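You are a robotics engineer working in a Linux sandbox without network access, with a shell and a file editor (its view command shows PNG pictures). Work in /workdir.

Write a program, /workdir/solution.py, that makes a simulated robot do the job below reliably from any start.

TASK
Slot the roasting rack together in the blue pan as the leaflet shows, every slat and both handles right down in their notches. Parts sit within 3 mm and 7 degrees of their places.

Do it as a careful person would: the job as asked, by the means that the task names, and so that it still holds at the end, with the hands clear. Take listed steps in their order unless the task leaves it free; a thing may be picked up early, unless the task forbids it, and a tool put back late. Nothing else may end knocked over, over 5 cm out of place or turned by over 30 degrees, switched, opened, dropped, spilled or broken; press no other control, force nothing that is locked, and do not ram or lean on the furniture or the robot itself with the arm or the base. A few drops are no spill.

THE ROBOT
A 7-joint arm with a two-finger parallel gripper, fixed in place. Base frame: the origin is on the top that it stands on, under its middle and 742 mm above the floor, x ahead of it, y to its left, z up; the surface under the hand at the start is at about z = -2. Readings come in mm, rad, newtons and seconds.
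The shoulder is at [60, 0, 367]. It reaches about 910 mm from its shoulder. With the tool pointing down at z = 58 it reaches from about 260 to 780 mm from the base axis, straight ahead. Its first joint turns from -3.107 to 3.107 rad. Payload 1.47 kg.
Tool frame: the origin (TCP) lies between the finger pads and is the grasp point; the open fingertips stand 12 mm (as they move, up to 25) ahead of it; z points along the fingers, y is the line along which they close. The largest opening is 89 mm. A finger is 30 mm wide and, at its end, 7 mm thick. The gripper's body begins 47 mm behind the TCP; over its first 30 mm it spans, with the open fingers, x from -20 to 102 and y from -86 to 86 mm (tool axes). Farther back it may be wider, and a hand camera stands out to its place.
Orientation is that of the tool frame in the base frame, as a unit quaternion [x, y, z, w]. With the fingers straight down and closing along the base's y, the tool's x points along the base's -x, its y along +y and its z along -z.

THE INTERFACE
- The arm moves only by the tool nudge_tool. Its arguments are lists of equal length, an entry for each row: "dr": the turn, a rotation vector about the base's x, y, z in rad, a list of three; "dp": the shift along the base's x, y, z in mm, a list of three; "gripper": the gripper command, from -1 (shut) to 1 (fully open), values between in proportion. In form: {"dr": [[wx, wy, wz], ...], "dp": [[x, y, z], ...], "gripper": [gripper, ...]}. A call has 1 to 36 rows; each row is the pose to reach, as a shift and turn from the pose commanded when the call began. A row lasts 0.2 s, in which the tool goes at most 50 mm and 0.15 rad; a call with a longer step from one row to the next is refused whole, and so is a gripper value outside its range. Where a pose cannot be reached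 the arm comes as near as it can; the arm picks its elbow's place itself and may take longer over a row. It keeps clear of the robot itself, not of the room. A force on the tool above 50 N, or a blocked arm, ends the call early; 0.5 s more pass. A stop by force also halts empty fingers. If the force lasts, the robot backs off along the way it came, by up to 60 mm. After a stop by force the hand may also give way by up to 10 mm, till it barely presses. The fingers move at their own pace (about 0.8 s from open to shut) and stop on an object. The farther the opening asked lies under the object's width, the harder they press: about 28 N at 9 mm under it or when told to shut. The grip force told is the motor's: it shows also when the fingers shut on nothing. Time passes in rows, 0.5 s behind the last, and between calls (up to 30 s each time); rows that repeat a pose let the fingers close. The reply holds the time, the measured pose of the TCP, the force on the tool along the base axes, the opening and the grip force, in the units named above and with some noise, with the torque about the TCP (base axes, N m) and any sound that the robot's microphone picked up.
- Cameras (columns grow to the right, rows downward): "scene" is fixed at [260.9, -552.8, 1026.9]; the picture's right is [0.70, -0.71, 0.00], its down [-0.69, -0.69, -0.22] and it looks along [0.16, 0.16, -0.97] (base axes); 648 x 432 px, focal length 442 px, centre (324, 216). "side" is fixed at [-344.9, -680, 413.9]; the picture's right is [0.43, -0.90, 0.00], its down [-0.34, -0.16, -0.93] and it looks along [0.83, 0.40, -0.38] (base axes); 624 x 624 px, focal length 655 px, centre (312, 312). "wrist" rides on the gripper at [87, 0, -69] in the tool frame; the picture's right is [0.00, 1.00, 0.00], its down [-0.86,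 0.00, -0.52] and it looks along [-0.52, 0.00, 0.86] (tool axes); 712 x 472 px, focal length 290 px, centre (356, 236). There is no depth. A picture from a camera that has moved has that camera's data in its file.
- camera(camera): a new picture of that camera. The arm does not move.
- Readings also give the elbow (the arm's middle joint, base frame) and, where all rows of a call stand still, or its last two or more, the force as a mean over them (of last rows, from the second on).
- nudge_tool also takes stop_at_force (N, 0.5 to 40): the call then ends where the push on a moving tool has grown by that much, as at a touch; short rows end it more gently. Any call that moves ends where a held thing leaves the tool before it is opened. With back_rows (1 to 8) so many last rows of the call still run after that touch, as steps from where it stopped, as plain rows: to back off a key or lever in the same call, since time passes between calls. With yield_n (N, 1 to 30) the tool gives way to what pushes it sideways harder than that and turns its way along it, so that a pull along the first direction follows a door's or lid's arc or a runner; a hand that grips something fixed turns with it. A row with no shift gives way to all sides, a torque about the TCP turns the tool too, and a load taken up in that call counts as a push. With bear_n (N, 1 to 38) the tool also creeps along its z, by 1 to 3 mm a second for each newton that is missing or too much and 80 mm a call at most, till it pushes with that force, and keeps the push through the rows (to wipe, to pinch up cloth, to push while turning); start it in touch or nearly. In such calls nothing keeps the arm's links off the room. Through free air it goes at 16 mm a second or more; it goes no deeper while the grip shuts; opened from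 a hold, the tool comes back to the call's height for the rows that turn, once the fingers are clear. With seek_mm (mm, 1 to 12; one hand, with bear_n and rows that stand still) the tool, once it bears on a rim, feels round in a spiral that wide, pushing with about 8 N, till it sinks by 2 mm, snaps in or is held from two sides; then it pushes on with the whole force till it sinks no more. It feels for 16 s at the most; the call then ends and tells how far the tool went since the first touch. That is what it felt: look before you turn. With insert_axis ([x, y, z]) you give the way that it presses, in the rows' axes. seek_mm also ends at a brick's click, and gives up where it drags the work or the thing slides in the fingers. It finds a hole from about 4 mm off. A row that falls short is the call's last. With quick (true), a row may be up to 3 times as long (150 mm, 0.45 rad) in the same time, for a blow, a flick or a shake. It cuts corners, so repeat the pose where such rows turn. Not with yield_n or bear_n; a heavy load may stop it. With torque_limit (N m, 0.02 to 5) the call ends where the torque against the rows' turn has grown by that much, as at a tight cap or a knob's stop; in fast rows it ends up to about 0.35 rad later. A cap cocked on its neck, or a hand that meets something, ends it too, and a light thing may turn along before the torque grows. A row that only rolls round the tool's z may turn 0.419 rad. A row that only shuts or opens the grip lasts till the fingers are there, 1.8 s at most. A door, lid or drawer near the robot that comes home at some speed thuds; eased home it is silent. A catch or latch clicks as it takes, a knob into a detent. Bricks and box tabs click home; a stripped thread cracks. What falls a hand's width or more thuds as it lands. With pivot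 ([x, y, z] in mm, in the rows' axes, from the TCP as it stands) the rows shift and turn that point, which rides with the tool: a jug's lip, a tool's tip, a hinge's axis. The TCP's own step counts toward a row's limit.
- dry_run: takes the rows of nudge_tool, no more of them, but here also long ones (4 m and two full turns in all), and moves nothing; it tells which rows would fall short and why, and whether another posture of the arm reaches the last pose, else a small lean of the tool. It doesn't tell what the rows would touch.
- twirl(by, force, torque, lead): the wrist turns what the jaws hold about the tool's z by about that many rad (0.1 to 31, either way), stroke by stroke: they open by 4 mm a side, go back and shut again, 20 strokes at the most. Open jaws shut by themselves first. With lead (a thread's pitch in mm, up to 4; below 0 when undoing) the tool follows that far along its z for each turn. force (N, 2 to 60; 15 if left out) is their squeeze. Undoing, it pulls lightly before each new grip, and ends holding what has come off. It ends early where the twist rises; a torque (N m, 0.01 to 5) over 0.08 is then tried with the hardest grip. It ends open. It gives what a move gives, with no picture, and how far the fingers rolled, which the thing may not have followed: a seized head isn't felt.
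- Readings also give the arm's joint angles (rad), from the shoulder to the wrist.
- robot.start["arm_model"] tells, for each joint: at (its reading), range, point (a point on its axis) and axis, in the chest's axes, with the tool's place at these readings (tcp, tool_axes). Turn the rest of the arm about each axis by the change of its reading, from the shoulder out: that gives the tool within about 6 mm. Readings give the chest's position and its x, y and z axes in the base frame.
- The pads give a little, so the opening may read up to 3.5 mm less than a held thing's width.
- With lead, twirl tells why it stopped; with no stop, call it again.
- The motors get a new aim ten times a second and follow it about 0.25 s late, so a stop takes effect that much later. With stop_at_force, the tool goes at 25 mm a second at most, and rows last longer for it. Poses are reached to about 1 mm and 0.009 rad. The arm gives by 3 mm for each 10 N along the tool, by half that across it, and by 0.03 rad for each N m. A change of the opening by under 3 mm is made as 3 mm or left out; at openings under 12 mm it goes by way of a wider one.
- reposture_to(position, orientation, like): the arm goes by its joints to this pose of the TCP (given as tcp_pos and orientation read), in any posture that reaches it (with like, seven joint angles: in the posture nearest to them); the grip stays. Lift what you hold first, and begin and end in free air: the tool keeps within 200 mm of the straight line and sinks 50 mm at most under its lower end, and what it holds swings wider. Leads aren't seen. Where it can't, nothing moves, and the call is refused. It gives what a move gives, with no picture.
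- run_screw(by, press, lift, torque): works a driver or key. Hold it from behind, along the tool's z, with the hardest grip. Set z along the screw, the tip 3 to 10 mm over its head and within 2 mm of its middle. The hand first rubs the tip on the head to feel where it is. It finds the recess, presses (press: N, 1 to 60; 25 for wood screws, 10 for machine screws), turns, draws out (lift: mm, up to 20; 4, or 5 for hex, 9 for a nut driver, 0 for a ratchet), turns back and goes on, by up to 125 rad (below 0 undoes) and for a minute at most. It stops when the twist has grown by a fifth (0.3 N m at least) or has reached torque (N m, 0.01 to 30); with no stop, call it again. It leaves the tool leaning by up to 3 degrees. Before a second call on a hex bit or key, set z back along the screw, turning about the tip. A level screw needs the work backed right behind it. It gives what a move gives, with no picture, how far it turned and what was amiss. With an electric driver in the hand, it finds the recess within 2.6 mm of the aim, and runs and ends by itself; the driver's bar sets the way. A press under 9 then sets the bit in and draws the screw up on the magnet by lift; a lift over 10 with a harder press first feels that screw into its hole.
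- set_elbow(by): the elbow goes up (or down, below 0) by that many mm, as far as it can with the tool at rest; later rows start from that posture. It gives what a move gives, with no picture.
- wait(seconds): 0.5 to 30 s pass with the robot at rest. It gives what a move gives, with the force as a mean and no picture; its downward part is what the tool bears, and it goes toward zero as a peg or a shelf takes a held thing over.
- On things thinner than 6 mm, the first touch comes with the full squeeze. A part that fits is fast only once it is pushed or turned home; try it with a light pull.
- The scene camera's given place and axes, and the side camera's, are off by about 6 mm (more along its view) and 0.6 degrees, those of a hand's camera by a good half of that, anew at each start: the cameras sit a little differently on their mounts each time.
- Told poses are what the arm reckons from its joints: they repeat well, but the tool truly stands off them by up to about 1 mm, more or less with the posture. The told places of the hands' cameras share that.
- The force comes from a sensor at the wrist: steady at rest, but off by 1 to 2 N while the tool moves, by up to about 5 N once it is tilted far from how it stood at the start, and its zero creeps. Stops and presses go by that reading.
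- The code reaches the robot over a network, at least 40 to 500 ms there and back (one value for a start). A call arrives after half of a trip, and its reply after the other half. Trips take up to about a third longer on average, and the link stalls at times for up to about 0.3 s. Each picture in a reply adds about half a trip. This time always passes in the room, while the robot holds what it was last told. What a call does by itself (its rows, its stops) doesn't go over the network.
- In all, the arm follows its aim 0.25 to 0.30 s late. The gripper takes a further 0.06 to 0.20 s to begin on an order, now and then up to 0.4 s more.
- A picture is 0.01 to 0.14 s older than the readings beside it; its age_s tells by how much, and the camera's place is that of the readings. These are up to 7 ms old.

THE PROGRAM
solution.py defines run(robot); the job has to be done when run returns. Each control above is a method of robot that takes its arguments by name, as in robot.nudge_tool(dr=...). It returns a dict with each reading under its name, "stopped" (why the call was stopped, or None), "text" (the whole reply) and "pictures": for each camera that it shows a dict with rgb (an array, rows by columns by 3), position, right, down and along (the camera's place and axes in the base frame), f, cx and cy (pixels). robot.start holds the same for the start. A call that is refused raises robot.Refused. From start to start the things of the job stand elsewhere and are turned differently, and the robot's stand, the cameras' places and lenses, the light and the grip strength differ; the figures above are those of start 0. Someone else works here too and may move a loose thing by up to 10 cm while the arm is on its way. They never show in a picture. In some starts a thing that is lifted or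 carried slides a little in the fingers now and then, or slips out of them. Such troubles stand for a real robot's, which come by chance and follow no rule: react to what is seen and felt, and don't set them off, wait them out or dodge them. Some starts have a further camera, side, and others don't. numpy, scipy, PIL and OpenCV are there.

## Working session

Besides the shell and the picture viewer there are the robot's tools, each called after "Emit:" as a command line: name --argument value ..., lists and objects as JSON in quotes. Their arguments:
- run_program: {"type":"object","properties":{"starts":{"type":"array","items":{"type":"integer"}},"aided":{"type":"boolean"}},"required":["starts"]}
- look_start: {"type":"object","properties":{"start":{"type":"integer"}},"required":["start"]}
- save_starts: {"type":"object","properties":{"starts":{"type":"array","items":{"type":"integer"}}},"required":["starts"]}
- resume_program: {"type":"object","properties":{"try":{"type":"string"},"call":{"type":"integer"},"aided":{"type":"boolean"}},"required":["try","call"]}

Start 0 reads:
clock: 0.0
tcp_pos: [455.0, 23.0, 314.4]
orientation: [0.001, 1.0, 0.0, 0.0]
ft_force: [0.0, 0.0, 0.0]
torque: [0.0, 0.0, 0.0]
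opening: 88.9
finger_force: 0.0
joint angles: [1.491, -0.806, -1.173, 2.267, -0.752, 1.339, -2.463]
elbow: [92.0, -201.0, 584.9]
chest position: [0.1, 0.1, 367.0]
chest axes: [[1.0, -0.0002, 0.0], [0.0002, 1.0, 0.0], [0.0, 0.0, 1.0]]
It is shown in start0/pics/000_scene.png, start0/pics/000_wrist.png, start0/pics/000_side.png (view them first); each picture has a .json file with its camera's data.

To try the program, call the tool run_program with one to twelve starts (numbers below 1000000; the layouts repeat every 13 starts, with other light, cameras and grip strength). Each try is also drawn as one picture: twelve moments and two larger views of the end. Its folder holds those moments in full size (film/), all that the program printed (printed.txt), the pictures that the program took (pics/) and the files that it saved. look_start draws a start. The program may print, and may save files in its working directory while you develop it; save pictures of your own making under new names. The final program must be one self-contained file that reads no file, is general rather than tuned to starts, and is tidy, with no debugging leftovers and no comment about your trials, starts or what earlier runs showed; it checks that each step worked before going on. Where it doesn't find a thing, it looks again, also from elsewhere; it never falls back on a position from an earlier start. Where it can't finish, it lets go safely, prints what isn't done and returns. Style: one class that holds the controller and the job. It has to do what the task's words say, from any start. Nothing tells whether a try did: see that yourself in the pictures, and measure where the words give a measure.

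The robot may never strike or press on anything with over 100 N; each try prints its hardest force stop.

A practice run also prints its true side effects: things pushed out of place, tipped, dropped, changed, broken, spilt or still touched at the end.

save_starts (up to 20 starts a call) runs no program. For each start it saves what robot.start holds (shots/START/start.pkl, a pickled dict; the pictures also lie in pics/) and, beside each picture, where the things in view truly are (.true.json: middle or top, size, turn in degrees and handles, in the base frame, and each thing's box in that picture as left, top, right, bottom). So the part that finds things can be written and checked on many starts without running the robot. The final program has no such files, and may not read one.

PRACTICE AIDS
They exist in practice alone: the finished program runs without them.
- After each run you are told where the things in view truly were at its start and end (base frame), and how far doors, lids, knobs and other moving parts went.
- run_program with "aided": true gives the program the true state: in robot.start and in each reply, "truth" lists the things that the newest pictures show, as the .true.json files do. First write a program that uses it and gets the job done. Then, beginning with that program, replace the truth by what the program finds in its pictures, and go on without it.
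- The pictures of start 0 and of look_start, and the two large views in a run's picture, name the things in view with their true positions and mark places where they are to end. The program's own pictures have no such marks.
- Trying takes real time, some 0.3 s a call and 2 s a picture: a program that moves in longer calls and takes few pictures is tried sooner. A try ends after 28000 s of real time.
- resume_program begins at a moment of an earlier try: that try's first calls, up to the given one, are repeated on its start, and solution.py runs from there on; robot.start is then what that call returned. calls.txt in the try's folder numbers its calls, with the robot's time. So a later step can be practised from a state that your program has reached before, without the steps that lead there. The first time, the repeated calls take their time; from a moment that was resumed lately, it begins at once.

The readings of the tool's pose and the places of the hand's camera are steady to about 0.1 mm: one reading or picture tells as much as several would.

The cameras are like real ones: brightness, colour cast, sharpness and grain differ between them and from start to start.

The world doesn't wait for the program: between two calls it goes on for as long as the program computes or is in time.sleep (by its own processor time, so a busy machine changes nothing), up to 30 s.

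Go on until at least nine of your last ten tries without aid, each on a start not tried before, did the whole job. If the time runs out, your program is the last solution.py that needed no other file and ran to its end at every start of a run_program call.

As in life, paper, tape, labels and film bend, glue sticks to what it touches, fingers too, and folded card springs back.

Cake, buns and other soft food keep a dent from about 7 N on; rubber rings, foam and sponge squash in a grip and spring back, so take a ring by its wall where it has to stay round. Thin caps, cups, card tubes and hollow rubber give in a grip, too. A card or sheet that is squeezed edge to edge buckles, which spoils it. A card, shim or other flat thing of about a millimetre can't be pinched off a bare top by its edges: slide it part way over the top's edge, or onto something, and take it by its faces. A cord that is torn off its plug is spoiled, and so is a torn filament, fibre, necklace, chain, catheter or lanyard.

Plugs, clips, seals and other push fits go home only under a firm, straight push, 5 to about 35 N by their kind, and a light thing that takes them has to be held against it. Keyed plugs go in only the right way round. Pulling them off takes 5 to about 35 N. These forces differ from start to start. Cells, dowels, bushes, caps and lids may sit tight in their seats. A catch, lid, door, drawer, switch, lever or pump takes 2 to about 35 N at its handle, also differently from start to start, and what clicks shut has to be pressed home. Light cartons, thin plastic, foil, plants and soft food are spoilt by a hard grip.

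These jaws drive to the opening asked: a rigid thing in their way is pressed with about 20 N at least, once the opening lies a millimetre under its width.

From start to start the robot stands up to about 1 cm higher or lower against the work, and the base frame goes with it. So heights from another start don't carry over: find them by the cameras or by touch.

```bash
cd /workdir; ls -laR . | head -50; for f in start0/pics/*.json; do echo $f; cat $f; echo; done; nproc; free -g; python3 -V
```

```text
.:
total 16
drwxr-xr-x  4 agent agent 4096 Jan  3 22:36 .
drwxr-xr-x 22 root  root  4096 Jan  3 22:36 ..
drwxr-xr-x  2 agent agent 4096 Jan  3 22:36 pics
drwxr-xr-x  3 agent agent 4096 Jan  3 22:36 start0

./pics:
total 8
drwxr-xr-x 2 agent agent 4096 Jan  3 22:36 .
drwxr-xr-x 4 agent agent 4096 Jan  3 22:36 ..

./start0:
total 12
drwxr-xr-x 3 agent agent 4096 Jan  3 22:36 .
drwxr-xr-x 4 agent agent 4096 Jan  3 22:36 ..
drwxr-xr-x 2 agent agent 4096 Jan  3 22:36 pics

./start0/pics:
total 1552
drwxr-xr-x 2 agent agent   4096 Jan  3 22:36 .
drwxr-xr-x 3 agent agent   4096 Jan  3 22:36 ..
-rw-r--r-- 1 agent agent    196 Jan  1  1970 000_scene.json
-rw-r--r-- 1 agent agent 418979 Jan  1  1970 000_scene.png
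-rw-r--r-- 1 agent agent    197 Jan  1  1970 000_side.json
-rw-r--r-- 1 agent agent 641933 Jan  1  1970 000_side.png
-rw-r--r-- 1 agent agent    189 Jan  1  1970 000_wrist.json
-rw-r--r-- 1 agent agent 501153 Jan  1  1970 000_wrist.png
start0/pics/000_scene.json
{"position": [260.9, -552.8, 1026.9], "right": [0.7045, -0.7097, 0.0], "down": [-0.6919, -0.6869, -0.2224], "along": [0.1578, 0.1567, -0.975], "f": 442.5, "cx": 324.0, "cy": 216.0, "age_s": 0.129}
start0/pics/000_side.json
{"position": [-344.9, -680.0, 413.9], "right": [0.4329, -0.9015, 0.0], "down": [-0.3414, -0.1639, -0.9255], "along": [0.8343, 0.4006, -0.3787], "f": 654.7, "cx": 312.0, "cy": 312.0, "age_s": 0.108}
start0/pics/000_wrist.json
{"position": [367.5, 22.6, 382.7], "right": [0.0003, 1.0, 0.0002], "down": [0.8555, -0.0004, 0.5178], "along": [0.5178, -0.0, -0.8555], "f": 289.6, "cx": 356.0, "cy": 236.0, "age_s": 0.129}
2
               total        used        free      shared  buff/cache   available
Mem:               3           0           3           0           0           3
Swap:              0           0           0
Python 3.13.15
```

View /workdir/start0/pics/000_scene.png

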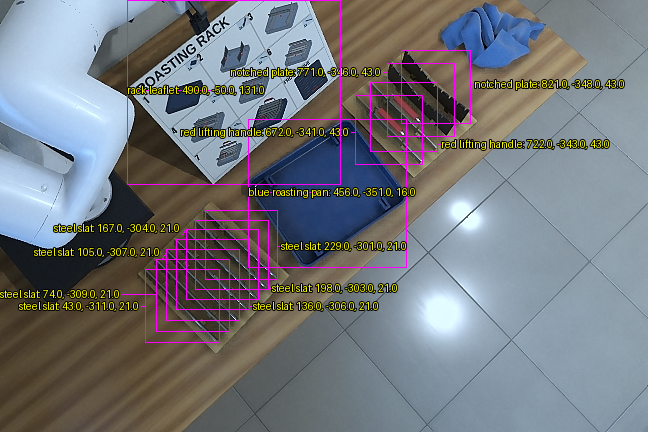

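View /workdir/start0/pics/000_wrist.png

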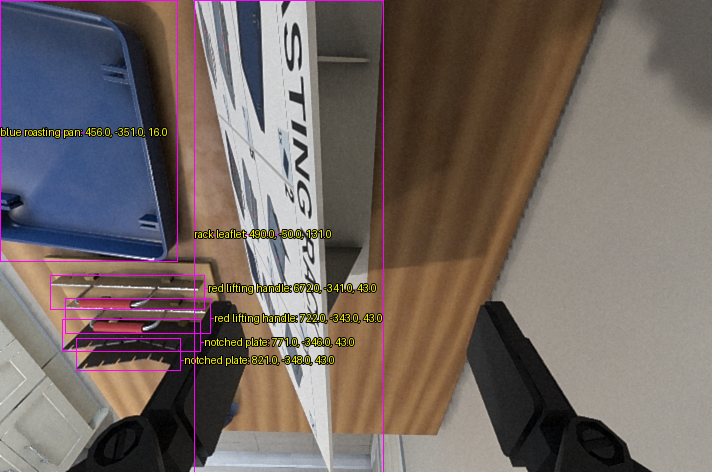

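View /workdir/start0/pics/000_side.png

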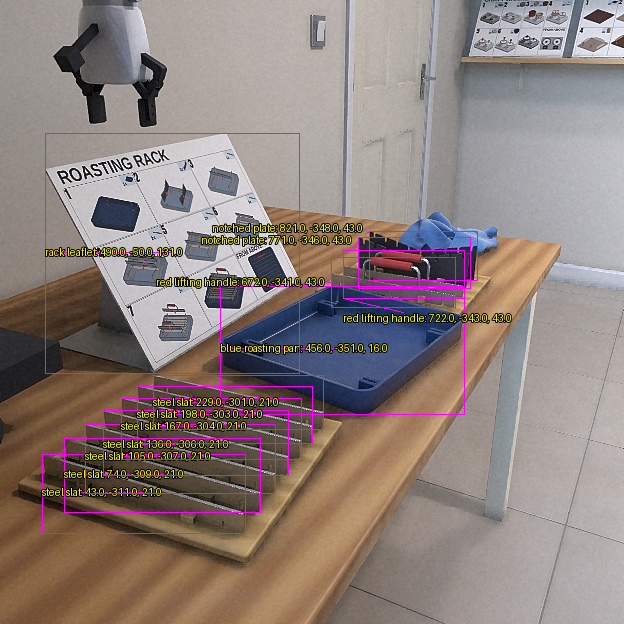

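Emit:
save_starts --starts '[0,1,2,3,4,5,6,7,8,9,10,11,12]'

```text
shots/0: start.pkl, pics/000_scene.true.json, pics/000_wrist.true.json, pics/000_side.true.json
shots/1: start.pkl, pics/000_scene.true.json, pics/000_wrist.true.json, pics/000_side.true.json
shots/2: start.pkl, pics/000_scene.true.json, pics/000_wrist.true.json, pics/000_side.true.json
shots/3: start.pkl, pics/000_scene.true.json, pics/000_wrist.true.json, pics/000_side.true.json
shots/4: start.pkl, pics/000_scene.true.json, pics/000_wrist.true.json, pics/000_side.true.json
shots/5: start.pkl, pics/000_scene.true.json, pics/000_wrist.true.json, pics/000_side.true.json
shots/6: start.pkl, pics/000_scene.true.json, pics/000_wrist.true.json, pics/000_side.true.json
shots/7: start.pkl, pics/000_scene.true.json, pics/000_wrist.true.json, pics/000_side.true.json
shots/8: start.pkl, pics/000_scene.true.json, pics/000_wrist.true.json, pics/000_side.true.json
shots/9: start.pkl, pics/000_scene.true.json, pics/000_wrist.true.json, pics/000_side.true.json
shots/10: start.pkl, pics/000_scene.true.json, pics/000_wrist.true.json, pics/000_side.true.json
shots/11: start.pkl, pics/000_scene.true.json, pics/000_wrist.true.json, pics/000_side.true.json
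shots/12: start.pkl, pics/000_scene.true.json, pics/000_wrist.true.json, pics/000_side.true.json
```

```bash
cd /workdir; ls shots/0/pics; cat shots/0/pics/000_scene.true.json; echo; python3 -c "
import pickle
d=pickle.load(open('shots/0/start.pkl','rb'))
for k,v in d.items():
    if k=='pictures':
        for c,p in v.items():
            print(c,{a:(b if a!='rgb' else b.shape) for a,b in p.items()})
    else: print(k,v)
"; pip list 2>/dev/null
```

```text
000_scene.json
000_scene.png
000_scene.true.json
000_side.json
000_side.png
000_side.true.json
000_wrist.json
000_wrist.png
000_wrist.true.json
{"time_s": 0.0, "things": [{"name": "blue roasting pan", "centre": [456.0, -351.0, 16.0], "size": [290.0, 245.0, 36.0], "yaw": -10.0, "tilt": 0, "foot_top_z": [-2.0, 34.0], "box": [248, 119, 406, 267]}, {"name": "notched plate", "centre": [771.0, -346.0, 43.0], "size": [212.0, 3.0, 66.0], "yaw": 87.0, "tilt": 0, "foot_top_z": [10.0, 76.0], "box": [387, 63, 454, 136]}, {"name": "notched plate", "centre": [821.0, -348.0, 43.0], "size": [212.0, 3.0, 66.0], "yaw": 87.0, "tilt": 0, "foot_top_z": [10.0, 76.0], "box": [401, 50, 470, 123]}, {"name": "red lifting handle", "centre": [672.0, -341.0, 43.0], "size": [228.0, 14.0, 65.0], "yaw": 87.0, "tilt": 0, "foot_top_z": [10.0, 75.0], "box": [355, 95, 422, 164]}, {"name": "steel slat", "centre": [43.0, -311.0, 21.0], "size": [228.0, 3.0, 22.0], "yaw": 93.0, "tilt": 0, "foot_top_z": [10.0, 32.0], "box": [145, 269, 219, 342]}, {"name": "steel slat", "centre": [74.0, -309.0, 21.0], "size": [228.0, 3.0, 22.0], "yaw": 93.0, "tilt": 0, "foot_top_z": [10.0, 32.0], "box": [156, 259, 229, 331]}, {"name": "steel slat", "centre": [105.0, -307.0, 21.0], "size": [228.0, 3.0, 22.0], "yaw": 93.0, "tilt": 0, "foot_top_z": [10.0, 32.0], "box": [166, 249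, 239, 320]}, {"name": "steel slat", "centre": [136.0, -306.0, 21.0], "size": [228.0, 3.0, 22.0], "yaw": 93.0, "tilt": 0, "foot_top_z": [10.0, 32.0], "box": [176, 239, 249, 309]}, {"name": "steel slat", "centre": [167.0, -304.0, 21.0], "size": [228.0, 3.0, 22.0], "yaw": 93.0, "tilt": 0, "foot_top_z": [10.0, 32.0], "box": [186, 229, 258, 299]}, {"name": "steel slat", "centre": [198.0, -303.0, 21.0], "size": [228.0, 3.0, 22.0], "yaw": 93.0, "tilt": 0, "foot_top_z": [10.0, 32.0], "box": [195, 220, 268, 289]}, {"name": "steel slat", "centre": [229.0, -301.0, 21.0], "size": [228.0, 3.0, 22.0], "yaw": 93.0, "tilt": 0, "foot_top_z": [10.0, 32.0], "box": [205, 210, 277, 279]}, {"name": "red lifting handle", "centre": [722.0, -343.0, 43.0], "size": [228.0, 14.0, 65.0], "yaw": 87.0, "tilt": 0, "foot_top_z": [10.0, 75.0], "box": [370, 82, 437, 151]}, {"name": "rack leaflet", "centre": [490.0, -50.0, 131.0], "size": [420.0, 193.0, 265.0], "yaw": -1.0, "tilt": 0, "foot_top_z": [-2.0, 264.0], "box": [127, 0, 340, 184]}]}
stopped None
text clock: 0.0
tcp_pos: [455.0, 23.0, 314.4]
orientation: [0.001, 1.0, 0.0, 0.0]
ft_force: [0.0, 0.0, 0.0]
torque: [0.0, 0.0, 0.0]
opening: 88.9
finger_force: 0.0
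joint angles: [1.491, -0.806, -1.173, 2.267, -0.752, 1.339, -2.463]
elbow: [92.0, -201.0, 584.9]
chest position: [0.1, 0.1, 367.0]
chest axes: [[1.0, -0.0002, 0.0], [0.0002, 1.0, 0.0], [0.0, 0.0, 1.0]]
clock 0.0
tcp_pos [455.0, 23.0, 314.4]
orientation [0.001, 1.0, 0.0, 0.0]
ft_force [0.0, 0.0, 0.0]
torque [0.0, 0.0, 0.0]
opening 88.9
finger_force 0.0
joint angles [1.491, -0.806, -1.173, 2.267, -0.752, 1.339, -2.463]
elbow [92.0, -201.0, 584.9]
chest position [0.1, 0.1, 367.0]
chest axes [[1.0, -0.0002, 0.0], [0.0002, 1.0, 0.0], [0.0, 0.0, 1.0]]
scene {'position': array([ 260.9, -552.8, 1026.9]), 'right': array([ 0.7045, -0.7097,  0.    ]), 'down': array([-0.6919, -0.6869, -0.2224]), 'along': array([ 0.1578,  0.1567, -0.975 ]), 'f': 442.5, 'cx': 324.0, 'cy': 216.0, 'age_s': 0.129, 'rgb': (432, 648, 3)}
wrist {'position': array([367.5,  22.6, 382.7]), 'right': array([3.e-04, 1.e+00, 2.e-04]), 'down': array([ 8.555e-01, -4.000e-04,  5.178e-01]), 'along': array([ 0.5178, -0.    , -0.8555]), 'f': 289.6, 'cx': 356.0, 'cy': 236.0, 'age_s': 0.129, 'rgb': (472, 712, 3)}
side {'position': array([-344.9, -680. ,  413.9]), 'right': array([ 0.4329, -0.9015,  0.    ]), 'down': array([-0.3414, -0.1639, -0.9255]), 'along': array([ 0.8343,  0.4006, -0.3787]), 'f': 654.7, 'cx': 312.0, 'cy': 312.0, 'age_s': 0.108, 'rgb': (624, 624, 3)}
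arm_model {'at': [1.49086, -0.80599, -1.17269, 2.26701, -0.75206, 1.33867, -2.46318], 'range': [[-3.05433, 3.05433], [-2.02458, 2.05949], [-3.05433, 3.05433], [-0.05236, 3.15905], [-3.05433, 3.05433], [-1.65806, 3.10669], [-3.05433, 3.05433]], 'point': [[60.0, 0.0, 0.0], [60.0, 0.0, 0.0], [43.1, -210.7, 202.9], [92.5, -200.6, 217.6], [395.6, -24.7, 194.1], [395.6, -24.7, 194.1], [454.8, 23.0, 97.2]], 'axis': [[0.0, 0.0, 1.0], [-0.9968, 0.0798, 0.0], [-0.0576, -0.7193, 0.6923], [-0.3355, 0.6671, 0.6651], [0.7584, 0.6101, -0.2293], [-0.6267, 0.7792, 0.0003], [0.0004, 0.0007, -1.0]], 'slides': [False, False, False, False, False, False, False], 'tcp': [454.9, 23.1, -52.6], 'tool_axes': [[-1.0, 0.0011, -0.0004], [0.0011, 1.0, 0.0007], [0.0004, 0.0007, -1.0]]}
```

```bash
cd /workdir; mkdir -p v; python3 -c "
import pickle,numpy as np,cv2
ims=[]
for s in range(13):
    d=pickle.load(open(f'shots/{s}/start.pkl','rb'))
    im=d['pictures']['scene']['rgb'].copy()
    print(s,list(d['pictures']),im.shape,d['tcp_pos'],d['orientation'],[ (c,np.round(p['position']),p['f'],p['rgb'].shape) for c,p in d['pictures'].items()])
    im=cv2.resize(im,(648,432))
    cv2.putText(im,str(s),(10,420),0,1,(255,255,0),2)
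    ims.append(im)
ims+= [ims[0]*0]*2
cv2.imwrite('v/a.png',np.vstack([np.hstack(ims[i*3:i*3+3]) for i in range(3)])[:,:,::-1])
cv2.imwrite('v/b.png',np.vstack([np.hstack(ims[i*3:i*3+3]) for i in range(3,5)])[:,:,::-1])
"
```

```text
0 ['scene', 'wrist', 'side'] (432, 648, 3) [455.0, 23.0, 314.4] [0.001, 1.0, 0.0, 0.0] [('scene', array([ 261., -553., 1027.]), 442.5, (432, 648, 3)), ('wrist', array([368.,  23., 383.]), 289.6, (472, 712, 3)), ('side', array([-345., -680.,  414.]), 654.7, (624, 624, 3))]
1 ['scene', 'wrist', 'side'] (432, 648, 3) [332.7, -399.5, 287.0] [0.0, 1.0, -0.001, 0.001] [('scene', array([ 704., -360., 1004.]), 593.5, (432, 648, 3)), ('wrist', array([ 245., -400.,  355.]), 289.6, (472, 712, 3)), ('side', array([  927., -1391.,   533.]), 857.2, (624, 624, 3))]
2 ['scene', 'wrist', 'side'] (432, 648, 3) [150.3, -390.4, 320.2] [0.0, 1.0, 0.0, 0.0] [('scene', array([ 575., -313., 1041.]), 541.1, (432, 648, 3)), ('wrist', array([  63., -391.,  388.]), 289.6, (472, 712, 3)), ('side', array([1032.,  608.,  548.]), 857.2, (624, 624, 3))]
3 ['scene', 'wrist', 'side'] (432, 648, 3) [279.2, -384.0, 324.3] [-0.001, 1.0, -0.002, 0.001] [('scene', array([ 455., -662., 1011.]), 593.5, (432, 648, 3)), ('wrist', array([ 191., -384.,  393.]), 289.6, (472, 712, 3)), ('side', array([-377., -553.,  423.]), 743.6, (624, 624, 3))]
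4 ['scene', 'wrist', 'side'] (432, 648, 3) [274.0, -399.1, 330.8] [0.0, 1.0, 0.0, 0.0] [('scene', array([ 434., -799., 1358.]), 593.5, (432, 648, 3)), ('wrist', array([ 186., -400.,  400.]), 289.6, (472, 712, 3)), ('side', array([1204., -742.,  413.]), 659.8, (624, 624, 3))]
5 ['scene', 'wrist', 'side'] (432, 648, 3) [458.1, -67.8, 322.4] [-0.001, 1.0, 0.0, 0.0] [('scene', array([ 642., -774., 1326.]), 593.5, (432, 648, 3)), ('wrist', array([370., -69., 391.]), 289.6, (472, 712, 3)), ('side', array([-248., -841.,  339.]), 587.4, (624, 624, 3))]
6 ['scene', 'wrist', 'side'] (432, 648, 3) [364.5, 262.9, 233.5] [0.0, 1.0, 0.0, 0.001] [('scene', array([ 644.,  466., 1046.]), 408.3, (432, 648, 3)), ('wrist', array([277., 262., 302.]), 289.6, (472, 712, 3)), ('side', array([ 738., -488.,  386.]), 652.2, (624, 624, 3))]
7 ['scene', 'wrist', 'side'] (432, 648, 3) [449.7, -110.4, 311.0] [-0.001, 1.0, 0.0, 0.0] [('scene', array([ 704.,  286., 1043.]), 559.1, (432, 648, 3)), ('wrist', array([ 362., -111.,  379.]), 289.6, (472, 712, 3)), ('side', array([1377.,   59.,  476.]), 558.4, (624, 624, 3))]
8 ['scene', 'wrist', 'side'] (432, 648, 3) [205.8, -330.1, 302.6] [0.0, 1.0, 0.0, 0.0] [('scene', array([ 430., -538., 1038.]), 464.1, (432, 648, 3)), ('wrist', array([ 118., -331.,  371.]), 289.6, (472, 712, 3)), ('side', array([  460., -1250.,   315.]), 663.2, (624, 624, 3))]
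9 ['scene', 'wrist', 'side'] (432, 648, 3) [277.9, 434.4, 324.6] [0.0, 1.0, 0.0, 0.0] [('scene', array([ 437.,  528., 1072.]), 593.5, (432, 648, 3)), ('wrist', array([191., 434., 393.]), 289.6, (472, 712, 3)), ('side', array([ 431., 1388.,  424.]), 796.9, (624, 624, 3))]
10 ['scene', 'wrist', 'side'] (432, 648, 3) [377.3, 105.0, 257.0] [0.0, 1.0, 0.0, 0.0] [('scene', array([ 892., -106., 1009.]), 547.8, (432, 648, 3)), ('wrist', array([290., 104., 325.]), 289.6, (472, 712, 3)), ('side', array([ 406., -810.,  402.]), 629.9, (624, 624, 3))]
11 ['scene', 'wrist', 'side'] (432, 648, 3) [175.6, -413.6, 280.0] [0.0, 1.0, 0.0, 0.0] [('scene', array([ 588., -572., 1029.]), 573.0, (432, 648, 3)), ('wrist', array([  88., -414.,  348.]), 289.6, (472, 712, 3)), ('side', array([-571., -985.,  590.]), 857.2, (624, 624, 3))]
12 ['scene', 'wrist', 'side'] (432, 648, 3) [187.5, -404.5, 271.8] [0.0, 1.0, 0.0, 0.0] [('scene', array([ 635., -550., 1014.]), 569.5, (432, 648, 3)), ('wrist', array([ 100., -405.,  340.]), 289.6, (472, 712, 3)), ('side', array([ -57., -855.,  523.]), 587.9, (624, 624, 3))]
```

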